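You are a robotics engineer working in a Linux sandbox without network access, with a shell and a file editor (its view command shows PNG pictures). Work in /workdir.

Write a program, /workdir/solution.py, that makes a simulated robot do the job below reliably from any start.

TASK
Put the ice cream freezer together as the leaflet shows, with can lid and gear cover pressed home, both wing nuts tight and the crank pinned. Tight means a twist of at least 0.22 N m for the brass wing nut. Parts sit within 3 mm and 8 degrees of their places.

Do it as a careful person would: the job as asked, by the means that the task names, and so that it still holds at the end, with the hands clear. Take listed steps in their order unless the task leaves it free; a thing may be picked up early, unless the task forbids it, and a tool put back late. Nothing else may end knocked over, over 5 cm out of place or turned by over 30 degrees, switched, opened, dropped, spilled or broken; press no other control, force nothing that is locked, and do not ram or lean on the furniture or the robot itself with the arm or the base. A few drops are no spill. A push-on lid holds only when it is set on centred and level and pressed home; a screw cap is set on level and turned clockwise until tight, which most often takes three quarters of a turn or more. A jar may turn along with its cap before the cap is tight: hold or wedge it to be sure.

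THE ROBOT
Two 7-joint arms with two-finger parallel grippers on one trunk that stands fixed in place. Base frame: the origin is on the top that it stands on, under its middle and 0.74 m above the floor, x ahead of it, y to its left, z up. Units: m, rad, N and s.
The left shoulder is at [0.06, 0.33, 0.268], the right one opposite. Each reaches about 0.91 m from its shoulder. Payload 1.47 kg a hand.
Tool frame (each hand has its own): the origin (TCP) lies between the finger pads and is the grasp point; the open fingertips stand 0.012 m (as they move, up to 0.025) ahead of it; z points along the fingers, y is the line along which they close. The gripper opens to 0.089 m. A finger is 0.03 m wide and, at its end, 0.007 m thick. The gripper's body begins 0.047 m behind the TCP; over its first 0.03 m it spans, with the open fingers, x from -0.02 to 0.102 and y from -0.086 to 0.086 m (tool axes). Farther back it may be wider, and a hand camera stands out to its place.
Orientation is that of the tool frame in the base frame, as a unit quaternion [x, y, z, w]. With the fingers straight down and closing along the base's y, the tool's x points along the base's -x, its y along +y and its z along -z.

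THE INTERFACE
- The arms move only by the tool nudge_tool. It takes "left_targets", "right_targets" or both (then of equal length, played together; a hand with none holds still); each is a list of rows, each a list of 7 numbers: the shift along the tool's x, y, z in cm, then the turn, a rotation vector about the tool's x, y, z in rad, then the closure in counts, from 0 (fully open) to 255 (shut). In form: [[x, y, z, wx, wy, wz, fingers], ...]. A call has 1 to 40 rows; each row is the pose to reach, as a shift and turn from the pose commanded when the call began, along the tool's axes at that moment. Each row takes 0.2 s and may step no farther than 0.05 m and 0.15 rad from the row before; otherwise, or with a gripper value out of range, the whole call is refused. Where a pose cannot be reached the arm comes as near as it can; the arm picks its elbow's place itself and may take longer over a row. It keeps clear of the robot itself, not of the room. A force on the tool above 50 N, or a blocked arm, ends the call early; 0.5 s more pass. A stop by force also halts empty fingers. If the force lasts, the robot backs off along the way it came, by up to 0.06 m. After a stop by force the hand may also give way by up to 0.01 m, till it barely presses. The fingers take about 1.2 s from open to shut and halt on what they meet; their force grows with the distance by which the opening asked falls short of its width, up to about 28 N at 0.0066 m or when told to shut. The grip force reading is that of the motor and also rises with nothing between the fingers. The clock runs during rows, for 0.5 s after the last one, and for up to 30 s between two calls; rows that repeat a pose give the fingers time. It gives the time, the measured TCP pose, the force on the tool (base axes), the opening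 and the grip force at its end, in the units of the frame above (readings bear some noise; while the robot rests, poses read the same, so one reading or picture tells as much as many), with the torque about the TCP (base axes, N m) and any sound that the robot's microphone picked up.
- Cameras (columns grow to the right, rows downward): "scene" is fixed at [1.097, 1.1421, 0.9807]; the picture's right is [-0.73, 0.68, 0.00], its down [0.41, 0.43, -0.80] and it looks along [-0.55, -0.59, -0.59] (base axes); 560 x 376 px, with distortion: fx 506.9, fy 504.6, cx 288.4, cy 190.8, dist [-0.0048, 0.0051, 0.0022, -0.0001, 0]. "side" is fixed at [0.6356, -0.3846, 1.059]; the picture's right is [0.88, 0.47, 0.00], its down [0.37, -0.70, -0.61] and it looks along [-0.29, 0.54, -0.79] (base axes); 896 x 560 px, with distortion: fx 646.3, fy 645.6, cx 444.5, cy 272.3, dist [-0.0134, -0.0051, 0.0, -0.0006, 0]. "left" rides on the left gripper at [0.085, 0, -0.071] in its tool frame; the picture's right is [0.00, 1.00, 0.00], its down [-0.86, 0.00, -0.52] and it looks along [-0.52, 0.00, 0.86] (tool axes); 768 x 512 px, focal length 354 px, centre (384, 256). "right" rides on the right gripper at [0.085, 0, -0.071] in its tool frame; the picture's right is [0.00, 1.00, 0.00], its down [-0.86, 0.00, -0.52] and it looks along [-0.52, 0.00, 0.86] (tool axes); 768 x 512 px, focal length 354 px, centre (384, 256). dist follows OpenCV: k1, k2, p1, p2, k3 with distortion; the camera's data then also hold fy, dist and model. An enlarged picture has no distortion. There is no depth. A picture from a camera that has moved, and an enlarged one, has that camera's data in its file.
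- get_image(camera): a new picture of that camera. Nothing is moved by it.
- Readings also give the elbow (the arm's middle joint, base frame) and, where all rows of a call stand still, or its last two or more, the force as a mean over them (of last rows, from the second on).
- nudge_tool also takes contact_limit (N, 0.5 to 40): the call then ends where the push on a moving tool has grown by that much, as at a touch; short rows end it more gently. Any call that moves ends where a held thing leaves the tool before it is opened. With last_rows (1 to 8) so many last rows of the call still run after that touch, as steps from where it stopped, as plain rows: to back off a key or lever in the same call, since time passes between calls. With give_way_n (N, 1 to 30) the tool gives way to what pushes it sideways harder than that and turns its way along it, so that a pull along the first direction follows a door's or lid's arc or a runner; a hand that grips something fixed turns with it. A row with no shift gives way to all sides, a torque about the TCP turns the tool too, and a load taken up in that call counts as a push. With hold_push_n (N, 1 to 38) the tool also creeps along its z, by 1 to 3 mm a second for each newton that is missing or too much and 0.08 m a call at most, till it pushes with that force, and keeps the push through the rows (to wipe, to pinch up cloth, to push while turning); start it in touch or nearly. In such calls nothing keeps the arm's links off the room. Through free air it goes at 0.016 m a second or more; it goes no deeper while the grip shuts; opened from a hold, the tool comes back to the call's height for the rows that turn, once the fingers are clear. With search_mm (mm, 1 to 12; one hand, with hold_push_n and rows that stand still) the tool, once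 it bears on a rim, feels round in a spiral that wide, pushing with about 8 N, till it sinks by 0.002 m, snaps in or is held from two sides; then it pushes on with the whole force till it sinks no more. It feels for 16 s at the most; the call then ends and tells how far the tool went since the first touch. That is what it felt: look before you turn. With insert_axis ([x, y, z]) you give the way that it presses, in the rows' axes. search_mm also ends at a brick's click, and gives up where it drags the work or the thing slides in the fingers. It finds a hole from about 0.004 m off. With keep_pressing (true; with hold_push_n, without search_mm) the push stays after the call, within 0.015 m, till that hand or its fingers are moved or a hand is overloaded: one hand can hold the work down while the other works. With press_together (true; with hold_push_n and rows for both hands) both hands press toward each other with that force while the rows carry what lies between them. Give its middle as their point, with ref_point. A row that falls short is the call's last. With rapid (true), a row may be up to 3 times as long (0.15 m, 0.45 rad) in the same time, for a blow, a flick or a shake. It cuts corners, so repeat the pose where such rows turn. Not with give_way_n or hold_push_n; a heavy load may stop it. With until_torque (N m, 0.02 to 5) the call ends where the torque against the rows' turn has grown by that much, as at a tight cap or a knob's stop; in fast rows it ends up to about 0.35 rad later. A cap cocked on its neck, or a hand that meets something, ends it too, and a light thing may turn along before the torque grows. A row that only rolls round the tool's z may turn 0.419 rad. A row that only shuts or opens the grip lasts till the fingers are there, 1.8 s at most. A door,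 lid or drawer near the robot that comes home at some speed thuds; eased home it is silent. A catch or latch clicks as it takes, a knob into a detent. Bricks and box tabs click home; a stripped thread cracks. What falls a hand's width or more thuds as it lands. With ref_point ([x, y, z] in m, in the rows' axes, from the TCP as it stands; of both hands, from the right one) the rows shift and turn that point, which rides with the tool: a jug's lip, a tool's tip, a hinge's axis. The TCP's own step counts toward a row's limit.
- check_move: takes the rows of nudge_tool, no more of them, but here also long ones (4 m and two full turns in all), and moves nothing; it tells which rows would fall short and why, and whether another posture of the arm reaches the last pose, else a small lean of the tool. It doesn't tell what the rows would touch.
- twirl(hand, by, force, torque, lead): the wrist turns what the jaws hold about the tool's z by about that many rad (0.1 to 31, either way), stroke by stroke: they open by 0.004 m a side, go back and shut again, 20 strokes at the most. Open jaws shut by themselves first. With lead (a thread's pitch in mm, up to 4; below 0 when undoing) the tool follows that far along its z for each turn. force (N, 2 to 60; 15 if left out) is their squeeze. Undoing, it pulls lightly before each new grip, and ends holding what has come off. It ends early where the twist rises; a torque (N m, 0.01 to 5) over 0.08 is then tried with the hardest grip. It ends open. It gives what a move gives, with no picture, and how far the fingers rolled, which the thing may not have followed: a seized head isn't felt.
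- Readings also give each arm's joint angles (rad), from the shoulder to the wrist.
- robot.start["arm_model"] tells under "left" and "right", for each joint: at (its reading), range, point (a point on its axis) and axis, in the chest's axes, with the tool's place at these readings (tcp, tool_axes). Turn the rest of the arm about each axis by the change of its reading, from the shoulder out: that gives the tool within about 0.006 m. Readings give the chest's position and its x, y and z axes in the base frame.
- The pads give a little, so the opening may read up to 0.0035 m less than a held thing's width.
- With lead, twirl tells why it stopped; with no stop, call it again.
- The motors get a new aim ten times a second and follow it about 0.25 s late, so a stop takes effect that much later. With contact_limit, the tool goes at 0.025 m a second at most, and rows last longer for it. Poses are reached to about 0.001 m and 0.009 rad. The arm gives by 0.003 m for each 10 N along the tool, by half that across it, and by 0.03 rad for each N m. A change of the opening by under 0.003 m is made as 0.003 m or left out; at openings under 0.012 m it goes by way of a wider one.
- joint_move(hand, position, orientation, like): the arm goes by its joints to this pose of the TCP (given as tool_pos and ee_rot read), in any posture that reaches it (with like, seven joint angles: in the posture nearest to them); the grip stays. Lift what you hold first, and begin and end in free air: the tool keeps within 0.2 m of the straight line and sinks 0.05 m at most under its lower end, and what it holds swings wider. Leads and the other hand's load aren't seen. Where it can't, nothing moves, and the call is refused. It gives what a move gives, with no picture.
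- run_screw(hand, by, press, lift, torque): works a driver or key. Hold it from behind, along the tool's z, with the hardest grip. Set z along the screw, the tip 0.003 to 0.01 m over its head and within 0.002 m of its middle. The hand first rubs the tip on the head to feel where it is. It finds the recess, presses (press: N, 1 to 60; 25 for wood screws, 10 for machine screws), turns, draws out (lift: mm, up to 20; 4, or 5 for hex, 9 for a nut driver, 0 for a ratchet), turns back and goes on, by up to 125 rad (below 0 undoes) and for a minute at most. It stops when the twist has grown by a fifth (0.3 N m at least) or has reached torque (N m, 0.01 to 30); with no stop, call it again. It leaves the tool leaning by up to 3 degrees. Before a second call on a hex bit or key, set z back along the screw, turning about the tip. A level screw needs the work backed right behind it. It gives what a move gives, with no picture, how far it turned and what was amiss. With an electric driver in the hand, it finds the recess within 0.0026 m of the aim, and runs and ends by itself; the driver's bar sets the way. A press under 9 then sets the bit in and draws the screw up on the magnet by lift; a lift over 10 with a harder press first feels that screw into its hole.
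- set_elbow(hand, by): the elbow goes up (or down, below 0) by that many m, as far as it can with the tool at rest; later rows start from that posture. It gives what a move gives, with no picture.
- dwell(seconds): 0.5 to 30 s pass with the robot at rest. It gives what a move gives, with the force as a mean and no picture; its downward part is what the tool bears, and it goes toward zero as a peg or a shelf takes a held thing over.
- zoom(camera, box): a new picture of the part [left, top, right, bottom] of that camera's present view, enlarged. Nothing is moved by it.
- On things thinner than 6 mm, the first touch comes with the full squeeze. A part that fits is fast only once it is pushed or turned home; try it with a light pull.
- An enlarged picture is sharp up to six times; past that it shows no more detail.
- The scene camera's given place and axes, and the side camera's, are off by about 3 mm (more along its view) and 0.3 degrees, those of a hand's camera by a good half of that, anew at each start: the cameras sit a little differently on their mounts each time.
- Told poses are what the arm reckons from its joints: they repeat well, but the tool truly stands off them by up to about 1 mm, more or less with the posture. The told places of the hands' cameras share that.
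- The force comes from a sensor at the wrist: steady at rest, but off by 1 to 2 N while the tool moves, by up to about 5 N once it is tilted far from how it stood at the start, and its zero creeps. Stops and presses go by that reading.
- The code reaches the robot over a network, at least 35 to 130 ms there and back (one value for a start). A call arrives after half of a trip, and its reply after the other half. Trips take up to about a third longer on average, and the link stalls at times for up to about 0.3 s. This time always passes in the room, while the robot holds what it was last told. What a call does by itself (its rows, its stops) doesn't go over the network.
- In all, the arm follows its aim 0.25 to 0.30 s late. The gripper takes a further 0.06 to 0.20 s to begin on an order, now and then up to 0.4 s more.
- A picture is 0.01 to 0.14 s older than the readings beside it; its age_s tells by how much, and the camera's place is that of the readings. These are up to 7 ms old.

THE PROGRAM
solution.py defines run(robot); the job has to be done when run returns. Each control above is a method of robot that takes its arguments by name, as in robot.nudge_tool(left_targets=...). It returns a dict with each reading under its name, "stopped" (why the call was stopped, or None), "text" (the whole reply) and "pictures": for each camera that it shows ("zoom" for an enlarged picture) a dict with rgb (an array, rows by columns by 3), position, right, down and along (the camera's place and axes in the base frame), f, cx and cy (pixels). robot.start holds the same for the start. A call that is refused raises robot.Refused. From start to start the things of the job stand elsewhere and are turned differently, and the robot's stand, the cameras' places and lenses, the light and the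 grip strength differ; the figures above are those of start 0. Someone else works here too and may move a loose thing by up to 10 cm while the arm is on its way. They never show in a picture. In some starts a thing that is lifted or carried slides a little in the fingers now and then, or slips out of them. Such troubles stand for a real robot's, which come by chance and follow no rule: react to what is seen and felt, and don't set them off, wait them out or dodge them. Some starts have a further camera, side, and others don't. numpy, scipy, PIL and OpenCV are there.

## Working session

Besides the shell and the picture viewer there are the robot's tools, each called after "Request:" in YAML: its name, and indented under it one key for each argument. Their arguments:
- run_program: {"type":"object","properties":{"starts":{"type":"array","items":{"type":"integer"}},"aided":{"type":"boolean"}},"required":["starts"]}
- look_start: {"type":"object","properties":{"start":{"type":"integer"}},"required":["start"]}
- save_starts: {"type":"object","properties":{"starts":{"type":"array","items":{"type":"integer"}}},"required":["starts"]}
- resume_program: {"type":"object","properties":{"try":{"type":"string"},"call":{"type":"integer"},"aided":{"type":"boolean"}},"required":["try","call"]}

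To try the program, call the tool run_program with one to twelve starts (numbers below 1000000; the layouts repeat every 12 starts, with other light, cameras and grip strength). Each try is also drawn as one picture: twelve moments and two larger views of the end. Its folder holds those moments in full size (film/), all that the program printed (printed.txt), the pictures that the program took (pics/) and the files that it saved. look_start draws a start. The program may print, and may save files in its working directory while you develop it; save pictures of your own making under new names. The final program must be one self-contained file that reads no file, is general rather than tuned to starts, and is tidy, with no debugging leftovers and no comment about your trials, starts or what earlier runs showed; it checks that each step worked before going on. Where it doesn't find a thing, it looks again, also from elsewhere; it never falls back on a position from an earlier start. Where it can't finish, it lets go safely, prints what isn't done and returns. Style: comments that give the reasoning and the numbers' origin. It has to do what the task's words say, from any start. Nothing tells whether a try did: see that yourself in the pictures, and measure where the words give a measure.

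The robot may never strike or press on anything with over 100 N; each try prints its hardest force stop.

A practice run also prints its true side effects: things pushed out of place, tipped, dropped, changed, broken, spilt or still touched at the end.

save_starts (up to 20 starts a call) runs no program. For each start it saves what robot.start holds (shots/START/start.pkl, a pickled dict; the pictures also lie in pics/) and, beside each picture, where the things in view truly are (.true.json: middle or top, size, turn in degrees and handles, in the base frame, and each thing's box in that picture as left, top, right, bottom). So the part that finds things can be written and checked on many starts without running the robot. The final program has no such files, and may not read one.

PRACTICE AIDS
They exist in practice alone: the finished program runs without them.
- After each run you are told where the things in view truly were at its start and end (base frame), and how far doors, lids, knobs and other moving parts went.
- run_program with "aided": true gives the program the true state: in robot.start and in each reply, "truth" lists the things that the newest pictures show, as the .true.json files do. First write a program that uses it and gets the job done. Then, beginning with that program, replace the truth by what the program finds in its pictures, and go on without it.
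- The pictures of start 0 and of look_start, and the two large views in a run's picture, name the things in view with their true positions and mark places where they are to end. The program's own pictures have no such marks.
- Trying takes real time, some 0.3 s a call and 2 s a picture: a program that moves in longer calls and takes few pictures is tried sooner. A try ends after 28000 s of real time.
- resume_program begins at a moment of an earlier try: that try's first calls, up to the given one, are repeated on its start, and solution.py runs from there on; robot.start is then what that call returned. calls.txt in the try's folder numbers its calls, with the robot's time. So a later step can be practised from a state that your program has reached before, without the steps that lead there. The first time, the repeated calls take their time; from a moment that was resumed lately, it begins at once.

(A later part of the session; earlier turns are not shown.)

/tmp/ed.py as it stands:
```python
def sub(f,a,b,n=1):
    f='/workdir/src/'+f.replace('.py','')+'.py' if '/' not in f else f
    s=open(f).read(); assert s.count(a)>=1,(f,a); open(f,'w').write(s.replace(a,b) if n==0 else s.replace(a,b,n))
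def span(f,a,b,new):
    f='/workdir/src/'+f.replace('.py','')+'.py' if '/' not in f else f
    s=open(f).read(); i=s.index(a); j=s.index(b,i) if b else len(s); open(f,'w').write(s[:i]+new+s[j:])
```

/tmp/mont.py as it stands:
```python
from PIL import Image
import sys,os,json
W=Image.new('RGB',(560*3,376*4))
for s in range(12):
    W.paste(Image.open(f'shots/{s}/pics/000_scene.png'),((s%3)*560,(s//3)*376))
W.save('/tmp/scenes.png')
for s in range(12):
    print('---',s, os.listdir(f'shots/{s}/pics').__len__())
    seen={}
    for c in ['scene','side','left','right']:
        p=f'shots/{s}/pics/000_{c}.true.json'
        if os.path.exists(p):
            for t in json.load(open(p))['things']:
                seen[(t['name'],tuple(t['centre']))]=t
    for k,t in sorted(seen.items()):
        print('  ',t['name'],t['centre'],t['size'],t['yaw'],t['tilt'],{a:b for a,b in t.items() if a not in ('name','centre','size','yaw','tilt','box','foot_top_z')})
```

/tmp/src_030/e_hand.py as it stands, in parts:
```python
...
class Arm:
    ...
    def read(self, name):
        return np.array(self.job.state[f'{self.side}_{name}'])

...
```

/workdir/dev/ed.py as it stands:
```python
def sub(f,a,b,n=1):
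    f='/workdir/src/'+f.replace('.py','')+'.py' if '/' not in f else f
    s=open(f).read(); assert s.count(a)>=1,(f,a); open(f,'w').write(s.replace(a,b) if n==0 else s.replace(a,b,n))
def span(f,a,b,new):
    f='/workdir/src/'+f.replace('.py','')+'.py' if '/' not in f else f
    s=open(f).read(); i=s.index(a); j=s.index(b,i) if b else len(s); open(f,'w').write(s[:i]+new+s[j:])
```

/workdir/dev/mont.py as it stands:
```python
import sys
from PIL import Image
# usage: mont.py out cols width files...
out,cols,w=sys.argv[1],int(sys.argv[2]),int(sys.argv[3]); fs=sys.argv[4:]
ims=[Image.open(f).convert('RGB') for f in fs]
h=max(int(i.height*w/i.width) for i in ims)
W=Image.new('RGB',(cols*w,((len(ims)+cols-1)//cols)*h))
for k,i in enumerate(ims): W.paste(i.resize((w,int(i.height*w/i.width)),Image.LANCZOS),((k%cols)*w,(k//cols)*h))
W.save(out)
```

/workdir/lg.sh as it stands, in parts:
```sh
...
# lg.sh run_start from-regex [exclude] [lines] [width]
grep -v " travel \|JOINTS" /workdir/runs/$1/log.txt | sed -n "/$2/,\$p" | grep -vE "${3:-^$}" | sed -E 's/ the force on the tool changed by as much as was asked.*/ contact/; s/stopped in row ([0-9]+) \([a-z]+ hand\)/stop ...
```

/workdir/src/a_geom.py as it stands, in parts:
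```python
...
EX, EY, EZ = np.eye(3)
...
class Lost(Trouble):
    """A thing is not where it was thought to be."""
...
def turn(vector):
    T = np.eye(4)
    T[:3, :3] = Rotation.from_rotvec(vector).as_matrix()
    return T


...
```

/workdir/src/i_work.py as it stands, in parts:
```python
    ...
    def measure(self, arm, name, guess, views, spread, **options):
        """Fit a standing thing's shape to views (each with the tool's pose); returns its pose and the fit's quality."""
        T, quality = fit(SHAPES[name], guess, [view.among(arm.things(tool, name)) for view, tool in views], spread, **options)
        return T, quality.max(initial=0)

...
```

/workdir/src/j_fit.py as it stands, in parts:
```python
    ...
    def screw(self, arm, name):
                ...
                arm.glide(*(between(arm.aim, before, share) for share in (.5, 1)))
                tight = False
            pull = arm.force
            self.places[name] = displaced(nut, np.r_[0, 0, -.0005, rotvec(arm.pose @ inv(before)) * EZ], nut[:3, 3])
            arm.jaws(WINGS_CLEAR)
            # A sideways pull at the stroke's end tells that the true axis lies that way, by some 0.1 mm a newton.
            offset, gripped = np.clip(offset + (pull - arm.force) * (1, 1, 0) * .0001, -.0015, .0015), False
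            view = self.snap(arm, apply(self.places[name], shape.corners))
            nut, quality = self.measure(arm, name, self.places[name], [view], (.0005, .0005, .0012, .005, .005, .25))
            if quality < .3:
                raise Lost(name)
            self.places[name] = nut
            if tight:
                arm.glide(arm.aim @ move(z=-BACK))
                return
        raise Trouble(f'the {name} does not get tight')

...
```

```bash
cd /workdir && sed -n '/^479 /,/^485 /p' runs/035_start54/log.txt | cut -c1-230; echo ...; sed -n '/^600 /,$p' runs/035_start54/log.txt | sed -E 's/ +/ /g' | cut -c1-150 | head -70
```

```text
479 t=864.5 lift r [ 417.9 -168.6   62.8] F [ 0.1 -0.3 -0.6] M [0.07 0.01 0.  ] w=46.8  
  fit#7 rate nut n=1 q=[0.73] d= [ 0.52 -0.28  0.35] r= [ 0.29 -0.05 -0.08]
  fit#8 rate nut n=1 q=[0.77] d= [ 0.58 -0.27  0.37] r= [ 0.3   0.16 -0.18]
481 t=867.5 travel r [ 391.  -194.4   62. ] F [-0.9 -0.6 -2.1] M [ 0.17 -0.05 -0.06] w=46.8  
482 t=868.5 travel r [ 391.5 -194.7   61.3] F [-1.  -0.6 -1.9] M [ 0.16 -0.07 -0.07] w=46.8  
483 t=870.2 travel r [ 394.1 -181.7   85.6] F [-2.3 -0.9 -2.6] M [ 0.35 -0.14 -0.25] w=35.6  stopped in row 7 (right hand): the held thing left the tool; the commanded pose is now the measured one
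PRINT the nut 2 is not where it was; trying again
484 t=871.8 travel r [ 418.7 -205.1  271.4] F [-1.6 -0.6 -2.1] M [ 0.21 -0.1  -0.11] w=0.0  
485 t=873.9 jaws r [ 418.6 -204.7  271.1] F [-1.2 -0.6 -2.1] M [ 0.21 -0.06 -0.09] w=88.4  
...
600 t=1091.3 jaws l [455.1 -43.3 238.2] F [-0.3 -1.6 -0.8] M [ 0.06 -0.09 -0.01] w=16.8 
601 t=1092.3 stroke l [455.1 -43.3 238.1] F [-0.3 -0.9 -0.6] M [ 0. -0.02 -0.17] w=16.8 {'hold_push_n': 3, 'until_torque': 0.1} stopped in row 3 (left
602 t=1093.5 stroke l [455. -43.2 238.1] F [-1.1 -0.5 -0.3] M [0. 0. 0.14] w=16.8 
603 t=1094.8 stroke l [455.1 -43.3 238.1] F [-0.7 -0.9 -0.4] M [ 0.06 -0.02 0.13] w=16.8 
604 t=1096.0 stroke l [455.1 -43.3 238.1] F [-0.6 -0.7 -0.2] M [0.05 0. 0.15] w=16.8 
605 t=1097.2 stroke l [455.2 -43.3 238.1] F [-0.1 -0.3 0.1] M [0.08 0.01 0.15] w=16.8 
606 t=1098.4 stroke l [455.2 -43.3 238.1] F [-0.4 -0.4 -0.2] M [ 0.08 -0.13 0.12] w=17.2 
607 t=1099.7 stroke l [455.2 -43.3 238.1] F [-0.6 0. -0.3] M [ 0.05 -0.11 0.14] w=17.2 
608 t=1100.9 stroke l [455.2 -43.3 238.1] F [-0.2 -0.5 -0.4] M [ 0.1 -0.07 0.12] w=17.6 
609 t=1102.1 stroke l [455.2 -43.3 238.1] F [-0.4 -0.6 -0.4] M [ 0.1 -0.12 0.13] w=17.6 
610 t=1103.3 stroke l [455.2 -43.4 238.1] F [-0.3 -0.4 -0.2] M [-0.03 0.06 0.11] w=17.6 
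611 t=1104.7 stroke l [455.2 -43.4 238.1] F [-0.4 -0.6 -0.4] M [-0.01 0.04 0.06] w=18.0 
612 t=1105.9 stroke l [455.2 -43.4 238. ] F [-0.3 -0.7 -0.3] M [ 0.05 -0.02 0.14] w=18.0 
613 t=1107.1 stroke l [455.3 -43.4 238. ] F [-0.6 -0.7 -0.1] M [ 0.11 -0.15 0.06] w=18.0 
614 t=1108.3 stroke l [455.3 -43.4 238. ] F [-0.5 -0.4 -0.4] M [ 0.1 -0.1 0.08] w=18.0 
615 t=1109.5 stroke l [455.3 -43.4 238. ] F [-0.1 -0.7 -0.5] M [ 0.13 -0.04 -0.01] w=18.0 
616 t=1110.8 stroke l [455.3 -43.4 238. ] F [-0.4 -0.2 -0.7] M [ 0.05 -0.07 -0.01] w=18.0 
617 t=1112.0 stroke l [455.3 -43.4 238. ] F [-0.6 -0.1 -0.6] M [ 0.02 -0.13 0.07] w=18.0 
618 t=1113.2 stroke l [455.3 -43.4 238. ] F [-0.2 -0.7 -0.4] M [ 0.11 -0.06 -0.02] w=18.0 
619 t=1114.4 stroke l [455.3 -43.4 238. ] F [ 0. -0.6 -0.5] M [ 0.12 -0.03 -0.01] w=17.6 
620 t=1115.7 stroke l [455.3 -43.7 237.7] F [ 0.8 -1. -0.2] M [ 0.01 -0.05 -0.17] w=16.8 {'hold_push_n': 3, 'until_torque': 0.1} stopped in row 3 (lef
621 t=1117.0 stroke l [455.3 -43.6 237.7] F [-0.3 -0.3 -0.2] M [0.11 0.02 0.22] w=16.8 
622 t=1118.2 stroke l [455.3 -43.5 237.7] F [ 0.3 -1.2 -0.5] M [ 0. -0.05 0.24] w=16.8 
623 t=1119.4 stroke l [455.3 -43.5 237.7] F [-0.5 -0.3 0.4] M [0.21 0.16 0.24] w=16.8 
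624 t=1120.6 stroke l [455.3 -43.5 237.7] F [ 0.6 -1.1 -0.5] M [0.18 0.17 0.27] w=17.2 
625 t=1121.9 stroke l [455.3 -43.5 237.7] F [-0.3 -0.9 -0.2] M [-0.17 -0.24 0.34] w=17.2 
626 t=1123.3 jaws l [455.3 -43.5 237.7] F [-0.5 -0.5 -0.2] M [ 0.05 -0.05 -0.01] w=56.4 
 fit#76 screw nut n=1 q=[0.27] d= [0.12 0.09 0.54] r= [ 0.02 0.01 -13.01]
PRINT the nut 2 is not where it was; trying again
629 t=1127.3 recover l [455.2 -43.3 288.2] F [-0.7 0. -0.5] M [ 0. -0.07 -0.01] w=56.4 {'contact_limit': 15} 
630 t=1129.5 travel l [455.7 194.3 408.6] F [-0.2 -0.2 -0.3] M [ 0.01 -0.01 0.03] w=56.4 
631 t=1130.9 jaws l [456.2 194.1 408.5] F [-0.2 -0.5 -0.1] M [ 0.05 -0.02 0.03] w=88.8 
634 t=1134.6 travel l [516.7 126.7 420. ] F [-0.5 -0.4 -0.4] M [ 0.03 -0.02 0.03] w=88.8 
 fit#77 examine frame n=2 q=[0.81 0.48] d= [1.49 0.95 0.27] r= [ 0.16 -0.29 0.01]
637 t=1137.3 travel l [492.6 -18.3 310.4] F [-0.3 -0.9 -0.1] M [ 0.09 -0.01 -0.02] w=88.8 
640 t=1139.9 travel l [463.7 -45.3 319.8] F [-0.5 -0.6 -0.2] M [ 0.08 -0.06 0. ] w=88.8 
 fit#78 examine nut n=2 q=[0.75 0.76] d= [-0.78 -0.51 0.58] r= [ 0.16 0.14 -9.32]
 fit#79 examine nut n=2 q=[0.19 0.29] d= [ 0.06 -1.22 -0.26] r= [ 0.15 0.17 -3.48]
 fit#80 examine nut n=2 q=[0.75 0.77] d= [-0.78 -0.55 -7.36] r= [ 0.19 0.16 -9.35]
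 fit#81 examine nut n=2 q=[0.29 0.28] d= [-0.72 -0.59 0.8 ] r= [ 0.17 0.07 -3.22]
 fit#82 examine nut n=2 q=[0.23 0.25] d= [-0.72 -0.63 0.33] r= [-4.12 -0.71 -1.82]
 fit#83 examine nut n=2 q=[0.17 0.1 ] d= [ 0.77 -1.48 -0.28] r= [-0.05 -0.06 -5.24]
 fit#84 examine nut n=2 q=[0.28 0.27] d= [-0.74 -0.69 -6.92] r= [ 0.33 -0.93 -0.59]
 fit#85 examine nut n=2 q=[0.3 0.25] d= [-0.73 -0.57 0.69] r= [0.2 0.08 4.41]
 fit#86 examine nut n=2 q=[0.32 0.26] d= [-0.68 -0.61 0.87] r= [0.39 0.1 5.81]
 fit#87 examine nut n=2 q=[0.13 0.16] d= [ 0.68 -3.45 -0.2 ] r= [-0. 0.02 2.49]
 fit#88 examine nut n=2 q=[0.3 0.27] d= [-0.68 -0.65 -7.01] r= [ 0.23 -0.17 5.91]
 fit#89 examine nut n=2 q=[0.28 0.3 ] d= [-0.74 -0.56 0.73] r= [ 0.17 0.17 -1.44]
 fit#90 examine nut n=2 q=[0.2 0.27] d= [-0.8 -0.66 0.31] r= [-4.58 0.61 -0.24]
 fit#91 examine nut n=2 q=[0.16 0.15] d= [ 1.64 -3.23 -0.13] r= [-0.06 0.01 -2.81]
 fit#92 examine nut n=2 q=[0.18 0.22] d= [ 0.08 -0.92 -6.78] r= [2.72 8.63 0.41]
 fit#93 examine nut n=2 q=[0.3 0.28] d= [-0.76 -0.55 0.66] r= [ 0.1 0.19 -1.25]
 fit#94 examine nut n=2 q=[0.28 0.33] d= [-0.73 -0.56 0.78] r= [ 0.18 0.19 -6.96]
 fit#95 examine nut n=2 q=[0.18 0.1 ] d= [ 1.91 -2.4 -0.22] r= [ 0. 0.02 -3.55]
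 fit#96 examine nut n=2 q=[0.27 0.32] d= [-0.71 -0.62 -7.19] r= [1.13 0.59 0.72]
 fit#97 examine nut n=2 q=[0.3 0.35] d= [-0.74 -0.57 0.71] r= [0.1 0.12 2.42]
 fit#98 examine nut n=2 q=[0.35 0.36] d= [-0.73 -0.59 0.83] r= [ 0.39 -0.07 3.49]
 fit#99 examine nut n=2 q=[0.2 0.21] d= [ 0.79 -1.82 0. ] r= [ 0.07 0.02 14.63]
 fit#100 examine nut n=2 q=[0.74 0.79] d= [-0.79 -0.54 -7.35] r= [ 0.29 0.11 20.64]
643 t=1150.2 travel l [522.7 430.9 418.3] F [-0.3 0.2 -0.6] M [-0.05 -0.03 -0.01] w=88.8 
644 t=1152.2 jaws r [ 458.8 -559.1 455.7] F [ 0.8 -0.7 -0.2] M [0.1 0.12 0.01] w=56.4 
645 t=1153.9 travel r [456.5 -42.2 326.8] F [ 1. -0.9 -0.7] M [0.14 0.15 0. ] w=56.4 
646 t=1154.9 travel r [456.6 -42.5 266.6] F [ 0.6 -1. -0.6] M [0.15 0.09 0. ] w=56.4 
 fit#101 locate nut n=1 q=[0.73] d= [-0.28 0.08 -0.43] r= [ 0.03 0.4 -0.58]
649 t=1159.3 rejoin r [454.8 -42.8 237.2] F [ 0.5 -0.8 -0.5] M [0.12 0.07 0.01] w=56.4 {'contact_limit': 6} 
650 t=1162.7 screw r [454.8 -43.6 237.4] F [ 0.9 -1.1 -0.6] M [0.17 0.13 0.01] w=56.4 
651 t=1164.3 jaws r [455. -42.7 237.2] F [ 2.1 1.2 -0.5] M [0.17 0.02 0.01] w=18.0 
652 t=1166.3 stroke r [455.1 -43.5 236.5] F [ 0.3 -1.6 -0.2] M [ 0.17 0.06 -0.21] w=16.8 {'hold_push_n': 3, 'until_torque': 0.1} stopped in row 5 (rig
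653 t=1167.5 stroke r [455.1 -43.3 236.5] F [ 0.7 -0.6 -0.3] M [0.13 0.09 0.07] w=16.8 
654 t=1168.7 stroke r [455.1 -43.2 236.5] F [ 0.8 -0.7 -0.4] M [0.26 0.15 0.24] w=16.8 
```

```bash
cd /workdir && python3 - <<'E'
exec(open('/tmp/ed.py').read())
sub('j_fit','''            nut, quality = self.measure(arm, name, self.places[name], [view], (.0005, .0005, .0012, .005, .005, .25))
            if quality < .3:
                raise Lost(name)
''','''            for lag in (0, .45, -.45, .9):  # under a hard twist the hub slips in the fingers until the wings meet them
                nut, quality = self.measure(arm, name, self.places[name] @ turn(EZ * lag), [view],
                                            (.0005, .0005, .0012, .005, .005, .25))
                if quality > .4:
                    break
            else:
                raise Lost(name)
''')
E
grep -h " screw nut" runs/03[14]*/log.txt | sed -E 's/.*q=\[([0-9.]+) *\].*/\1/' | sort -n | awk '{a[int($1*10)]++} END{for(k in a) print k/10, a[k]}' | sort -n; grep -n "REFUSED" runs/034*/log.txt | cut -c1-520; sed -n '/INSTALL dasher/,/INSTALL lid/p' runs/034_start49/log.txt | grep -v " travel \|JOINTS" | sed -E 's/ +/ /g; s/M \[[^]]*\]//; s/ the force on the tool changed by as much as was asked.*/ contact/' | cut -c1-140 | awk '/rate/{n++; if(n>3) next} !/rate/{n=0} {print}' | head -90
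```

```text
0.2 5
0.5 1
0.6 31
0.7 277
0.8 79
runs/034_start48/log.txt:375:REFUSED joint_move the robot refuses a call: it found no way there; nothing moved {'hand': 'left', 'position': [0.17117004365815547, 0.22014628423258475, 0.24124475031837345], 'like': [0.9480529568493935, -1.2610840535897194, -0.10159945723666697, 2.819004726647022, -0.09664181801015403, 1.5820356493534322, 0.6187736363453613], 'orientation': [0.9889838962126316, -0.14802315007767636, -2.7343732387700247e-06, 8.104793299004685e-06]}
runs/034_start49/log.txt:823:REFUSED joint_move the robot refuses a call: it found no way there; nothing moved {'hand': 'left', 'position': [0.18858115033990214, 0.25483081813097885, 0.238546803832542], 'like': [0.6195167141448868, -1.2946837830621176, -0.05395043549911731, 2.836944518312339, -0.05190088569987945, 1.5988237331069641, 1.0190173031458731], 'orientation': [0.9784770471595133, 0.2063556836377827, -1.0445078782368987e-07, -3.5173779864001692e-06]}
#### INSTALL dasher
PLAN dasher cost 2.1 left grip 2 stop False 3.6s
81 t=155.7 jaws l [331.9 294.2 250. ] F [ 0.2 -0.2 -0.2]  w=28.9 
 fit#16 locate dasher n=1 q=[0.68] d= [ 0.55 -0.09 0.01] r= [-0.11 0.04 -0.13]
85 t=160.1 fetch l [312.1 -58.8 71.3] F [ 0.1 -0.3 0.3]  w=28.9 
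 fit#17 locate dasher n=1 q=[0.7] d= [-0.07 0.15 0. ] r= [ 0.06 -0.02 0.09]
88 t=163.7 fetch l [318.7 -40.7 42.6] F [-0.2 0.1 -0.1]  w=28.9 {'contact_limit': 6} 
89 t=165.1 jaws l [318.6 -40.6 42.5] F [-0.6 0.3 -0.1]  w=8.9 
90 t=166.7 lift l [318.7 -40.6 83. ] F [ 0. 0.1 -1.8]  w=8.9 
 fit#18 rate dasher n=1 q=[0.66] d= [0.06 0.39 0.05] r= [-0.13 0.1 -0.18]
 fit#19 rate dasher n=1 q=[0.64] d= [ 0.03 0.26 -0.06] r= [-0.15 0.14 -0.25]
92 t=172.4 upend l [348.5 43.7 231.6] F [-0.3 -0.1 -1.9]  w=8.9 
 fit#20 rate dasher n=1 q=[0.64] d= [-0.28 0.2 0.1 ] r= [-0.06 -0.08 0.09]
 fit#21 rate dasher n=1 q=[0.62] d= [-0.46 0.28 0.12] r= [-0.11 -0.22 0.09]
107 t=190.9 sight l [291.9 348.5 429.7] F [-0.1 -0.3 -1.8]  w=8.9 
110 t=194.0 sight l [371.7 308.3 429.5] F [-0.3 0.1 -1.7]  w=8.9 
113 t=196.9 sight l [290.6 308.4 430.2] F [-0.1 0. -1.5]  w=8.9 
 fit#22 sight can n=2 q=[0.66 0.83] d= [ 0.42 -0.18 -0.78] r= [-0.04 -0.06 0. ]
114 t=199.7 insert l [291.3 307.6 381.9] F [-0.1 0. -1.7]  w=8.9 {'contact_limit': 10} 
 fit#23 rate dasher n=1 q=[0.67] d= [-0.19 0.09 0.01] r= [-0.08 -0.14 -0.06]
 fit#24 rate dasher n=1 q=[0.67] d= [-0.24 0.08 0.03] r= [-0.07 -0.16 -0.07]
116 t=201.1 insert l [291.2 307.4 373.9] F [ 0. 0.1 -1.7]  w=8.9 
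117 t=209.7 insert l [290.6 306.8 271.5] F [-0.1 0. -1.6]  w=8.9 {'contact_limit': 5} 
118 t=215.3 insert l [291.6 306.9 222.1] F [-0.3 -0.5 -0.4]  w=8.9 {'contact_limit': 5} stopped in row 25 (left hand): contact
119 t=216.7 insert l [291.3 307.4 222. ] F [ 0. -0.2 -0.1]  w=8.9 {'contact_limit': 5} stopped in row 4 (left hand): contact
 fit#25 rate dasher n=1 q=[0.23] d= [-0.01 -0.2 -0. ] r= [-0.44 0.01 -0.03]
 fit#26 rate dasher n=1 q=[0.43] d= [-0.01 0.04 0.03] r= [0.16 0.08 0.01]
 fit#27 rate dasher n=1 q=[0.48] d= [-0.05 0.04 -0.06] r= [0.3 0.38 0.01]
122 t=235.4 insert l [291.1 309.2 221.3] F [-0.7 -1.2 3.7]  w=8.9 {'hold_push_n': 7, 'search_mm': 3, 'insert_axis': [0.8287015308988095, 0.0
123 t=236.4 insert l [291. 309.3 221.3] F [0.1 0. 0.3]  w=8.9 {'contact_limit': 5} stopped in row 2 (left hand): contact
SHORT dasher 4.438 lean [0. 0. 0.]
PRINT the dasher does not go home; trying again
124 t=245.0 mount l [290.4 309.1 379.7] F [ 0. 0.1 -1.9]  w=8.9 
125 t=248.0 mount l [290.8 309.3 427.6] F [-0.1 0.1 -1.9]  w=8.9 
 fit#49 rate dasher n=1 q=[0.22] d= [ 0.07 -0.27 0.23] r= [ 0.32 -0.39 -0.29]
 fit#50 rate dasher n=1 q=[0.2] d= [ 0.4 -0.32 -2.61] r= [-1.61 -9.72 1.24]
 fit#51 rate dasher n=1 q=[0.21] d= [-0.08 -0.21 -2.43] r= [-1.53 -9.41 1.07]
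PRINT the dasher cannot be made out in the hand; trying again
 fit#73 rate dasher n=1 q=[0.17] d= [-0.2 0.14 0.13] r= [ 0.59 0.43 -0.84]
 fit#74 rate dasher n=1 q=[0.22] d= [-2.45 -0.23 -1.23] r= [ 0.96 -7.66 1.52]
 fit#75 rate dasher n=1 q=[0.23] d= [-2.18 -0.31 -0.63] r= [ 0.16 -7.78 1.41]
142 t=285.9 lay l [272.8 -1.3 49.4] F [-1. -0.8 1. ]  w=8.9 {'contact_limit': 8} 
143 t=288.6 lay l [272.9 -1. 42.5] F [ 0.4 -0.2 0.2]  w=8.9 {'contact_limit': 3} stopped in row 10 (left hand): contact
144 t=289.8 jaws l [273. -0.9 42.5] F [-0.1 -0.1 -0.6]  w=28.9 
145 t=291.4 release l [265.6 -5.8 60.5] F [-0.4 0. -0.6]  w=28.9 
146 t=292.3 release l [247.4 -15.6 105.8] F [-0.1 -0.1 -0.3]  w=28.9 
 fit#97 locate dasher n=1 q=[0.55] d= [ 2.3 1.1 -0.03] r= [ 0.05 0.01 -0.21]
 fit#98 locate dasher n=1 q=[0.54] d= [ 2.32 1.12 -0.08] r= [ 0.08 0.03 -0.21]
PLAN dasher cost 1.9 left grip 2 stop False 3.8s
149 t=298.2 jaws l [247.6 -15.2 106.3] F [ 0.1 0. -0.3]  w=28.9 
 fit#99 locate dasher n=1 q=[0.62] d= [ 0.31 -0.37 -0.13] r= [-0.06 -0.04 0.02]
153 t=301.5 fetch l [256.8 -10.3 71.3] F [-0.2 -0.1 0. ]  w=28.9 
 fit#100 locate dasher n=1 q=[0.63] d= [-0.3 0.06 0.2 ] r= [-0.03 -0.03 -0.05]
156 t=305.1 fetch l [273.5 -0.1 42.4] F [-0.1 -0.1 -0.4]  w=28.9 {'contact_limit': 6} 
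157 t=306.5 jaws l [273.4 0. 42.4] F [-0.1 0. -0.4]  w=8.9 
158 t=308.1 lift l [273.7 -0.6 83.2] F [-0.2 -0.3 -0.5]  w=0.0 stopped in row 5 (left hand): the held thing left the tool; the commanded pos
PRINT the dasher is not where it was; trying again
160 t=312.1 jaws l [325.9 17.9 362. ] F [-0.2 -0.1 -0.5]  w=88.8 
 detect dasher 2 (0,) [array([350., 42., 32.]), array([402., 72., 32.])] 0.4s
 detect dasher 2 [array([350., 43., 32.]), array([360., 49., 31.])] 0.5s
 fit#101 examine dasher n=2 q=[0.59 0.64] d= [-0.11 1.09 -0.2 ] r= [ 0. 0.09 -0.1 ]
 fit#102 examine dasher n=2 q=[0.57 0.63] d= [ 0.14 0.17 -0.19] r= [-0.01 0.14 0.02]
PLAN dasher cost 2.0 left grip 2 stop False 3.7s
170 t=326.7 jaws l [303.2 -11. 214. ] F [ 0. -0.3 -0.6]  w=28.9 
 fit#103 locate dasher n=1 q=[0.62] d= [ 0. -0.41 -0.1 ] r= [-0.07 -0.09 -0.27]
174 t=331.7 fetch l [256.2 -10.3 71.2] F [ 0. -0.2 -0.1]  w=28.9 
 fit#104 locate dasher n=1 q=[0.62] d= [ 0.11 -0.13 0.08] r= [-0.05 -0.1 0.05]
177 t=335.3 fetch l [273.3 -0.9 42.3] F [-0.1 -0.3 -0.4]  w=28.9 {'contact_limit': 6} 
178 t=336.7 jaws l [273.4 -1.2 42.7] F [0.1 0. 0.4]  w=8.9 
179 t=338.2 lift l [273.5 -0.8 83. ] F [-0.1 -0.2 -2.1]  w=8.9 
 fit#105 rate dasher n=1 q=[0.66] d= [0.19 0.31 0.14] r= [-0.07 0.08 -0.04]
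 fit#106 rate dasher n=1 q=[0.64] d= [0.22 0.3 0.38] r= [-0.03 -0.01 -0.03]
181 t=343.9 upend l [352.3 43.2 232.1] F [-0.3 0.3 -0.9]  w=8.9 
 fit#107 rate dasher n=1 q=[0.3] d= [0.24 0.13 0.24] r= [ 0.06 -1.31 -0.21]
 fit#108 rate dasher n=1 q=[0.61] d= [-0.28 -0.08 -0.51] r= [-0.01 -3.82 1.27]
186 t=360.7 sight l [375.1 289.7 429.1] F [-0.3 0.1 -1.7]  w=8.9 
189 t=363.6 sight l [294.4 249.2 429.7] F [ 0.1 0.4 -1.4]  w=8.9 
192 t=366.3 sight l [294.4 289.5 429.4] F [-0.2 0.4 -1.5]  w=8.9 
 fit#109 sight can n=2 q=[0.81 0.68] d= [0.05 0.95 0.34] r= [-0.02 0.08 0. ]
193 t=369.1 insert l [294.2 290.8 383.2] F [-0.5 0.7 -1.7]  w=8.9 {'contact_limit': 10} 
 fit#110 rate dasher n=1 q=[0.55] d= [-0.01 0.04 -0.03] r= [-0.01 0.06 0.2 ]
 fit#111 rate dasher n=1 q=[0.58] d= [-0.69 0.03 0.19] r= [-0.02 -0.58 0.17]
195 t=370.5 insert l [294.2 291.1 375.8] F [-0.4 0.7 -1.6]  w=8.9 
196 t=379.1 insert l [294.2 290.9 272.6] F [-0.1 0.5 -1.5]  w=8.9 {'contact_limit': 5} 
197 t=385.3 insert l [294.6 290.4 220.1] F [-0.2 0.5 0. ]  w=8.9 {'contact_limit': 5} stopped in row 28 (left hand): contact
SHORT dasher -0.08025 lean [0. 0. 0.]
198 t=386.3 jaws l [294.6 290.4 220.1] F [-0.1 0.6 -0.4]  w=14.0 
199 t=387.9 release l [303.6 278.2 232.2] F [-0.2 0.6 -0.1]  w=14.0 
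200 t=388.9 release l [328.4 246.4 262.5] F [-0.4 0.8 -0.2]  w=14.0 
 fit#112 locate dasher n=1 q=[0.53] d= [-0.05 -0.1 -0.01] r= [ 0.1 -0.15 0.58]
```

```bash
cd /workdir && sed -n '366,392p' runs/034_start48/log.txt | sed -E 's/ +/ /g; s/M \[[^]]*\]//' | cut -c1-140; echo; sed -n '815,835p' runs/034_start49/log.txt | sed -E 's/ +/ /g; s/M \[[^]]*\]//' | cut -c1-140; echo; sed -n '/INSTALL crank/,/INSTALL pin/p' runs/034_start52/log.txt | grep -v " travel \|JOINTS" | sed -E 's/ +/ /g; s/M \[[^]]*\]//; s/ the force on the tool changed by as much as was asked.*/ contact/' | cut -c1-150 | grep -A22 -m1 "sight frame"
```

```text
351 t=570.7 stroke l [171.5 219.9 240. ] F [ 0.9 -0.1 0.2]  w=16.7 
352 t=572.4 stroke l [171.5 219.9 239.6] F [-1.2 0.9 2.7]  w=16.7 {'hold_push_n': 3, 'until_torque': 0.1} 
353 t=574.6 jaws l [171.7 219.9 237.5] F [0.3 0. 0.2]  w=56.0 
 fit#75 screw nut n=1 q=[0.72] d= [-0.07 0.03 0.11] r= [-0.03 -0.03 0.22]
356 t=579.4 screw l [171.6 220. 241.9] F [0.4 0.6 0.4]  w=56.0 
357 t=581.3 jaws l [171.6 219.8 242.1] F [ 0.2 -0.8 0.4]  w=16.7 
358 t=584.5 stroke l [171.5 220. 241.3] F [0.2 0.2 0.3]  w=16.7 {'hold_push_n': 3, 'until_torque': 0.1} 
359 t=586.2 jaws l [171.5 220. 241.3] F [0.2 0.4 0.3]  w=56.0 
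 fit#76 screw nut n=1 q=[0.69] d= [-0.06 0.19 -0.18] r= [-0.1 -0.07 -0.02]
REFUSED joint_move the robot refuses a call: it found no way there; nothing moved {'hand': 'left', 'position': [0.17117004365815547, 0.22014
PRINT the robot refuses a call: it found no way there; nothing moved; trying again
362 t=590.3 recover l [171.2 219.5 291.4] F [0.4 0.4 0.1]  w=56.0 {'contact_limit': 15} 
363 t=593.3 travel l [361. 323. 309.5] F [ 0.5 -0.7 0.3]  w=56.0 
364 t=595.2 travel l [282.9 759.9 381.1] F [0. 0.3 0.1]  w=56.0 
365 t=597.2 jaws r [ 459.1 -559.9 455.7] F [-0.3 -0.2 0. ]  w=56.0 
366 t=599.2 travel r [ 529. -116.5 397.9] F [-0.3 -0.1 -0.3]  w=56.0 
367 t=601.9 travel r [172.5 219.1 327. ] F [-0.2 -0.1 0.1]  w=56.0 
368 t=603.7 travel r [171.9 219. 266.8] F [-0.2 -0.2 0.2]  w=56.0 
 fit#77 locate nut n=1 q=[0.77] d= [1.66 0.39 0.39] r= [0.12 0.11 0.18]
371 t=607.1 rejoin r [172.6 220.3 242. ] F [ 0. -0.4 0.2]  w=56.0 {'contact_limit': 6} 
372 t=609.9 screw r [172.9 220.5 241.9] F [-0.3 0. 0.2]  w=56.0 
373 t=612.0 jaws r [172.8 220.2 241.9] F [-0.5 -1.8 0.2]  w=18.0 
374 t=614.0 stroke r [172.7 220.2 241.6] F [-0.3 -2.6 3. ]  w=18.0 {'hold_push_n': 3, 'until_torque': 0.1} 
375 t=615.5 jaws r [172.7 220.4 239. ] F [ 0. -0.1 -0.1]  w=56.0 
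 fit#78 screw nut n=1 q=[0.76] d= [-0.12 -0.06 0.29] r= [ 0.1 -0.05 -0.15]
378 t=621.1 screw r [172.9 219.8 241.6] F [-0.2 -0.5 0.1]  w=56.0 
379 t=622.7 jaws r [172.8 219.8 241.8] F [-0.2 -0.4 0. ]  w=18.0 

649 t=1180.0 stroke l [188.9 255. 239.4] F [-0.2 0.4 2.4]  w=16.7 {'hold_push_n': 3, 'until_torque': 0.1} 
650 t=1181.6 jaws l [188.9 255.2 238.2] F [ 0.1 -0.2 -0.2]  w=55.9 
 fit#329 screw nut n=1 q=[0.7] d= [-0.02 0.01 0.18] r= [-0.01 -0.02 -0.71]
653 t=1186.2 screw l [188.9 254.8 239.2] F [ 0. -0.2 -0.2]  w=55.9 
654 t=1187.8 jaws l [188.8 254.9 239.1] F [-0.1 0.1 -0.3]  w=16.7 
655 t=1195.8 stroke l [188.9 255. 238.7] F [0. 0.7 2.6]  w=16.7 {'hold_push_n': 3, 'until_torque': 0.1} 
656 t=1197.2 jaws l [188.5 254.7 238.1] F [ 0. -0.2 -0.2]  w=55.9 
 fit#330 screw nut n=1 q=[0.68] d= [-0.05 -0.32 -0.26] r= [ 0.08 -0.1 0.32]
REFUSED joint_move the robot refuses a call: it found no way there; nothing moved {'hand': 'left', 'position': [0.18858115033990214, 0.25483
PRINT the robot refuses a call: it found no way there; nothing moved; trying again
659 t=1201.1 recover l [187.9 254.2 287.2] F [ 0. -0.4 -0.4]  w=55.9 {'contact_limit': 15} 
660 t=1202.9 jaws l [187.9 254.2 287.1] F [ 0. -0.3 -0.5]  w=55.9 
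661 t=1206.5 travel l [189.2 255.1 268.2] F [ 0.1 -0.1 0. ]  w=55.9 
 fit#331 locate nut n=1 q=[0.63] d= [0.61 0.46 0.11] r= [-0.38 0.08 -1.12]
664 t=1209.9 rejoin l [189.4 254.6 239.1] F [ 0.2 -0.3 -0.2]  w=55.9 {'contact_limit': 6} 
665 t=1210.8 screw l [189.2 254.6 239.2] F [ 0.1 -0.4 -0.2]  w=55.9 
666 t=1212.5 jaws l [189. 254.9 239. ] F [-0.7 1.3 0. ]  w=16.7 
667 t=1220.5 stroke l [188.6 254.5 238.3] F [-3.3 2.5 3.9]  w=16.7 {'hold_push_n': 3, 'until_torque': 0.1} 
668 t=1222.5 jaws l [188.6 254.5 238.2] F [ 0.2 -0.3 -0.4]  w=55.9 
 fit#332 screw nut n=1 q=[0.71] d= [-0.12 -0.33 -0.8 ] r= [ 0.06 -0.05 1.2 ]
671 t=1227.2 screw l [189.2 254.6 237.5] F [ 0. -0.3 -0.3]  w=55.9 

 fit#189 sight frame n=2 q=[0.66 0.58] d= [-0.58 1.08 0.19] r= [ 0.34 -0.03 0.17]
785 t=1373.3 insert l [234.6 388.2 233.6] F [-1.6 0.2 -2.7]  w=23.9 {'contact_limit': 10} 
 fit#190 rate crank n=1 q=[0.5] d= [ 0.15 -0.02 -0.13] r= [ 0.05 -0.18 -0.2 ]
 fit#191 rate crank n=1 q=[0.52] d= [-0.26 0.03 -0.37] r= [-0.1 -1. 0.48]
787 t=1374.8 insert l [235.8 380.5 233.1] F [-1.5 0.4 -2.6]  w=23.9 
788 t=1377.6 insert l [237.5 371.7 233.5] F [-2. 0.4 -1.7]  w=23.9 {'contact_limit': 5} stopped in row 11 (left hand): contact
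789 t=1379.2 insert l [237.4 371.6 233.7] F [-1.3 0.3 -1.8]  w=23.9 {'contact_limit': 5} stopped in row 5 (left hand): contact
 fit#192 rate crank n=1 q=[0.52] d= [ 0.02 -0.11 0.12] r= [0.09 0.3 0.26]
 fit#193 rate crank n=1 q=[0.53] d= [ 0.18 -0.06 0.18] r= [0.05 0.62 0.24]
791 t=1399.5 insert l [243.8 336.4 234.8] F [-3.7 8.2 -3.7]  w=23.9 {'hold_push_n': 7, 'search_mm': 3, 'insert_axis': [-0.4121144476453791, -0.0015342
792 t=1400.3 insert l [243.5 336.7 234.5] F [-1.8 7.1 -4.7]  w=23.9 {'contact_limit': 5} 
SHORT crank -4.354 lean [0. 0. 0.]
793 t=1402.4 jaws l [243.5 337. 234.5] F [-1.6 0. -1.7]  w=29.5 
794 t=1403.9 release l [240.7 351.8 242.7] F [-1.5 0.1 -1.7]  w=29.5 
795 t=1404.9 release l [233.8 396. 264.6] F [-1.7 -0.2 -1.7]  w=29.5 
 fit#194 locate crank n=1 q=[0.57] d= [ 0.29 -0.78 -0.94] r= [0.2 0.25 0.83]
 fit#195 locate crank n=1 q=[0.62] d= [ 0.71 -2.47 -1.95] r= [-2.39 0.19 -0.51]
PLAN crank cost 2.5 left grip 0 stop False 0.3s
798 t=1407.7 jaws l [233.4 395.9 264.4] F [-1.5 0. -1.7]  w=39.7 
 fit#196 locate crank n=1 q=[0.54] d= [ 0.32 -1.69 0.27] r= [-0.1 -0.04 0.03]
 fit#197 locate crank n=1 q=[0.58] d= [ 0.2 -0.79 0.41] r= [-1.04 0.04 -0.81]
802 t=1411.2 fetch l [238.3 364.1 249.3] F [-1.6 0.4 -1.6]  w=39.7 
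 fit#198 locate crank n=1 q=[0.6] d= [-0.7 3.28 0.17] r= [ 0.13 0.14 -0.48]
```

```bash
cd /workdir && sed -n '/^798 /,/INSTALL pin/p' runs/034_start52/log.txt | grep -v " travel \|JOINTS" | sed -E 's/ +/ /g; s/M \[[^]]*\]//; s/ the force on the tool changed by as much as was asked.*/ contact/' | cut -c1-150 | head -60; grep "^791 " runs/034_start52/log.txt | cut -c200-600; grep -h "SHORT crank\|RESULT crank\|SHORT pin\|RESULT pin" runs/03[14]*/log.txt | cut -c1-80 | paste - - - - | sed -E 's/ +/ /g; s/lean \[0. 0. 0.\]//g; s/t=[0-9]+ wall[^\t]*//g; s/RESULT|in frame//g' | cut -c1-200; python3 dev/mont.py /tmp/m.png 2 800 runs/034_start52/f189_frame.jpg runs/034_start52/f193_crank.jpg runs/034_start52/f195_crank.jpg runs/034_start52/f198_crank.jpg
```

```text
798 t=1407.7 jaws l [233.4 395.9 264.4] F [-1.5 0. -1.7]  w=39.7 
 fit#196 locate crank n=1 q=[0.54] d= [ 0.32 -1.69 0.27] r= [-0.1 -0.04 0.03]
 fit#197 locate crank n=1 q=[0.58] d= [ 0.2 -0.79 0.41] r= [-1.04 0.04 -0.81]
802 t=1411.2 fetch l [238.3 364.1 249.3] F [-1.6 0.4 -1.6]  w=39.7 
 fit#198 locate crank n=1 q=[0.6] d= [-0.7 3.28 0.17] r= [ 0.13 0.14 -0.48]
805 t=1415.0 fetch l [243. 336.6 233.6] F [-1.7 0.2 -1.7]  w=39.7 {'contact_limit': 6} 
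806 t=1416.4 jaws l [243. 336.7 233.5] F [-2. 0.3 -1.4]  w=23.9 
807 t=1418.3 lift l [234.5 390.4 233.6] F [-1.5 0.1 -1.8]  w=23.9 
 fit#199 rate crank n=1 q=[0.63] d= [-0.38 -0.4 0.1 ] r= [-0.02 0.79 -0.42]
 fit#200 rate crank n=1 q=[0.5] d= [-0.15 -0.42 -0.04] r= [-0.17 -2.7 -1.15]
 fit#201 rate crank n=1 q=[0.57] d= [-0.32 -0.23 -0.02] r= [0.2 0.46 0.08]
 fit#202 rate crank n=1 q=[0.57] d= [0.65 0.31 0.2 ] r= [-0.14 -2.69 0.4 ]
811 t=1421.5 sight l [274.3 391.7 273. ] F [-1.6 0.4 -2.7]  w=23.9 
814 t=1424.6 sight l [193.9 391.2 272.5] F [-1.7 0.2 -2.4]  w=23.9 
817 t=1427.3 sight l [233.7 391.5 232.4] F [-1.7 0.1 -2.2]  w=23.9 
 fit#203 sight frame n=2 q=[0.7 0.63] d= [ 0.62 -1.97 -0.09] r= [0.03 0.02 0.07]
818 t=1428.6 insert l [235.9 385.1 233.2] F [-1.7 0.1 -2.7]  w=23.9 {'contact_limit': 10} 
 fit#204 rate crank n=1 q=[0.57] d= [-0.11 -0. -0.03] r= [ 0.01 0.17 -0. ]
 fit#205 rate crank n=1 q=[0.49] d= [ 0.03 -0.18 -0.23] r= [-0.15 -4.44 0.15]
820 t=1430.1 insert l [236.8 376.8 232.5] F [-1.8 0.6 -2.8]  w=23.9 
821 t=1432.6 insert l [238.2 368.9 232.2] F [-1.8 -1.2 -6. ]  w=23.9 {'contact_limit': 5} stopped in row 10 (left hand): contact
822 t=1435.0 insert l [239.7 361.9 232.2] F [-1.9 -0.6 -2.4]  w=23.9 {'contact_limit': 5} stopped in row 9 (left hand): contact
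823 t=1436.2 insert l [239.7 361.8 232.3] F [-1.5 -0.4 -1.7]  w=23.9 {'contact_limit': 5} stopped in row 3 (left hand): contact
 fit#206 rate crank n=1 q=[0.67] d= [-0.43 0.32 -0.13] r= [-0.27 -0.23 0.05]
 fit#207 rate crank n=1 q=[0.63] d= [0.9 0.09 0.28] r= [-0.26 -3.42 -0.28]
825 t=1446.2 insert l [241.3 355.6 232.6] F [-1.2 0.1 -1.9]  w=23.9 {'hold_push_n': 7, 'search_mm': 3, 'insert_axis': [-0.4064513163620225, -0.0008864
826 t=1447.5 insert l [241.3 355.3 232.6] F [-1.7 -0.5 -1.1]  w=23.9 {'contact_limit': 5} stopped in row 3 (left hand): contact
SHORT crank 17.72 lean [0. 0. 0.]
PRINT the crank does not go home; trying again
827 t=1450.0 mount l [235.3 389.4 232.8] F [-1.8 0.1 -2.2]  w=23.9 
 fit#208 rate crank n=1 q=[0.63] d= [-0.91 -0.11 -0.16] r= [ 0.33 0.59 -0.23]
 fit#209 rate crank n=1 q=[0.51] d= [ 0.45 -0.23 0.32] r= [ 0.25 -2.38 -1.01]
830 t=1453.1 sight l [274.8 389. 273.1] F [-1.6 0.2 -2.3]  w=23.9 
833 t=1456.2 sight l [195.1 389.1 273.2] F [-1.7 0.4 -2.8]  w=23.9 
836 t=1458.9 sight l [234.8 389. 232.7] F [-1.8 0. -2.5]  w=23.9 
 fit#210 sight frame n=2 q=[0.68 0.62] d= [ 0.52 -0.64 0.09] r= [ 0.01 0.04 -0.18]
837 t=1460.2 insert l [236.5 383.2 233.7] F [-1.7 0.5 -2.4]  w=23.9 {'contact_limit': 10} 
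 fit#211 rate crank n=1 q=[0.66] d= [-0.43 -0.05 -0.18] r= [ 0.03 0.38 -0.05]
 fit#212 rate crank n=1 q=[0.59] d= [0.24 0.25 0.01] r= [ 0.05 -4.48 -0.23]
839 t=1461.7 insert l [237.6 374.7 232.9] F [-1.7 0.1 -2.5]  w=23.9 
840 t=1464.0 insert l [238.2 369. 232.7] F [-1.6 0.4 -2.5]  w=23.9 {'contact_limit': 5} stopped in row 9 (left hand): contact
841 t=1465.2 insert l [238.9 369.2 232.7] F [-1.7 0.1 -2.2]  w=23.9 {'contact_limit': 5} stopped in row 3 (left hand): contact
 fit#213 rate crank n=1 q=[0.68] d= [-0.5 0.11 -0.29] r= [-0.09 -0.4 0.56]
 fit#214 rate crank n=1 q=[0.63] d= [-0.54 0.1 -0.28] r= [-0.01 -0.99 -0.21]
843 t=1470.9 insert l [244.7 335.2 233.1] F [-2. 1. -2.3]  w=23.9 {'hold_push_n': 7, 'search_mm': 3, 'insert_axis': [-0.397543474630291, -0.0027026666
844 t=1472.3 insert l [245.1 335.3 233.1] F [-2.2 0.7 -2. ]  w=23.9 {'contact_limit': 5} stopped in row 4 (left hand): contact
SHORT crank 0.4689 lean [0. 0. 0.]
845 t=1474.0 jaws l [245. 335.4 234. ] F [-1.8 0.3 -1.6]  w=29.5 
846 t=1475.6 release l [241.9 353. 242.9] F [-1.9 0.3 -1.8]  w=29.5 
847 t=1476.7 release l [235.6 397.7 264.5] F [-1.6 0.4 -1.7]  w=29.5 
 fit#215 locate crank n=1 q=[0.55] d= [ 0.39 -2.3 0.58] r= [ 0.13 -0.36 0.2 ]
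 fit#216 locate crank n=1 q=[0.63] d= [ 0.34 0.26 -0.92] r= [-2.88 -0.62 -0.34]
RESULT crank in frame [ 0.7 107.6 19.6] [ 2.7 -0. -0. ] t=1478 wall 2345 cpu 246 mem 378
#### INSTALL pin
37487]} the left tool went since the first touch: [0.0006, -0.0024, 0.001]
SHORT crank -2.717 	SHORT crank -3.006 	 crank  [ -3. 108.4 21.9] [-1.6 -0.3 0.7] 	SHORT pin -0.06661 
 pin  [ -0.3 125.5 4.5] [-1.4 0.8 90.6] 	SHORT crank 0.7511 	 crank  [ 0.1 109.8 19.9] [ 0.9 -0.2 0.6] 	SHORT pin 19.47 
SHORT pin 2.114 	SHORT pin 1.889 	SHORT pin 1.601 	 pin  [ -0.4 125.5 5.5] [ 0.2 -0.1 149.9] 
SHORT crank 0.7297 	SHORT crank 0.6762 	 crank  [ 1.1 112.7 23.9] [-4.4 0. -0.3] 	SHORT pin 0.7234 
 pin  [ -0.3 126.6 4.8] [ -0.4 0. -30.1] 	SHORT crank -1.263 	 crank  [ 0.5 107.2 17.5] [0.5 0.1 0.1] 	SHORT pin 0.7658 
 pin  [ 0.2 127.1 5. ] [-0.1 0. 0. ] 	SHORT crank -0.7956 	 crank  [ -0.7 109.1 21.1] [-2. -0. -0.6] 	SHORT pin -0.1061 
 pin  [ 0.4 126.7 4.6] [ 0.1 -0.1 -60.1] 	SHORT crank -1.337 	 crank  [ 0.3 107.4 17.9] [ 0.4 0.3 -0.4] 	SHORT pin -0.2755 
 pin  [ -0.8 125.3 4.2] [-0. 0.7 60.5] 	SHORT crank -0.1359 	 crank  [ 0.3 108.5 19.5] [-0.8 -0. 0.1] 	SHORT pin 0.3324 
 pin  [ 0.5 126.6 4.3] [ 0.1 -0. -60.2] 	SHORT crank -0.4676 	 crank  [ -0. 108.8 19.5] [-0.6 -0. -0.3] 	SHORT pin -0.8135 
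 pin  [ 0.4 126.3 3.6] [ 0.1 -0.2 -59.9] 	SHORT crank -0.1234 	 crank  [ -0.6 109.6 20.1] [-0.1 -0.3 -0.1] 	SHORT pin 0.6554 
 pin  [ 0.6 126.8 4.9] [ -0.3 -0.1 -59.8] 	SHORT crank -4.354 	SHORT crank 17.72 	SHORT crank 0.4689 
 crank  [ 0.7 107.6 19.6] [ 2.7 -0. -0. ] 	SHORT pin 0.3499 	 pin  [ 0.4 125.5 4.7] [ -0.3 -0.2 -59.8] 	SHORT crank -0.4278 
 crank  [ -0.5 109. 19.6] [-0.3 0.4 -0.3] 	SHORT pin 1.433 	 pin  [ 0.3 126.7 5.8] [ -0.2 0.1 -29.9] 	SHORT crank 0.2756 
 crank  [ 0.3 110.4 22. ] [-0. 0.5 0.2] 	SHORT pin -0.002946 	 pin  [ 0.4 127.6 4.4] [ 0.1 -0. 150. ] 	SHORT crank -0.4337 
 crank  [ -0.3 108.9 19.7] [-0.4 -0.2 0.1] 	SHORT pin 0.9844 	 pin  [ 0.5 126.7 5. ] [ 0.4 0. 30.1] 	
```

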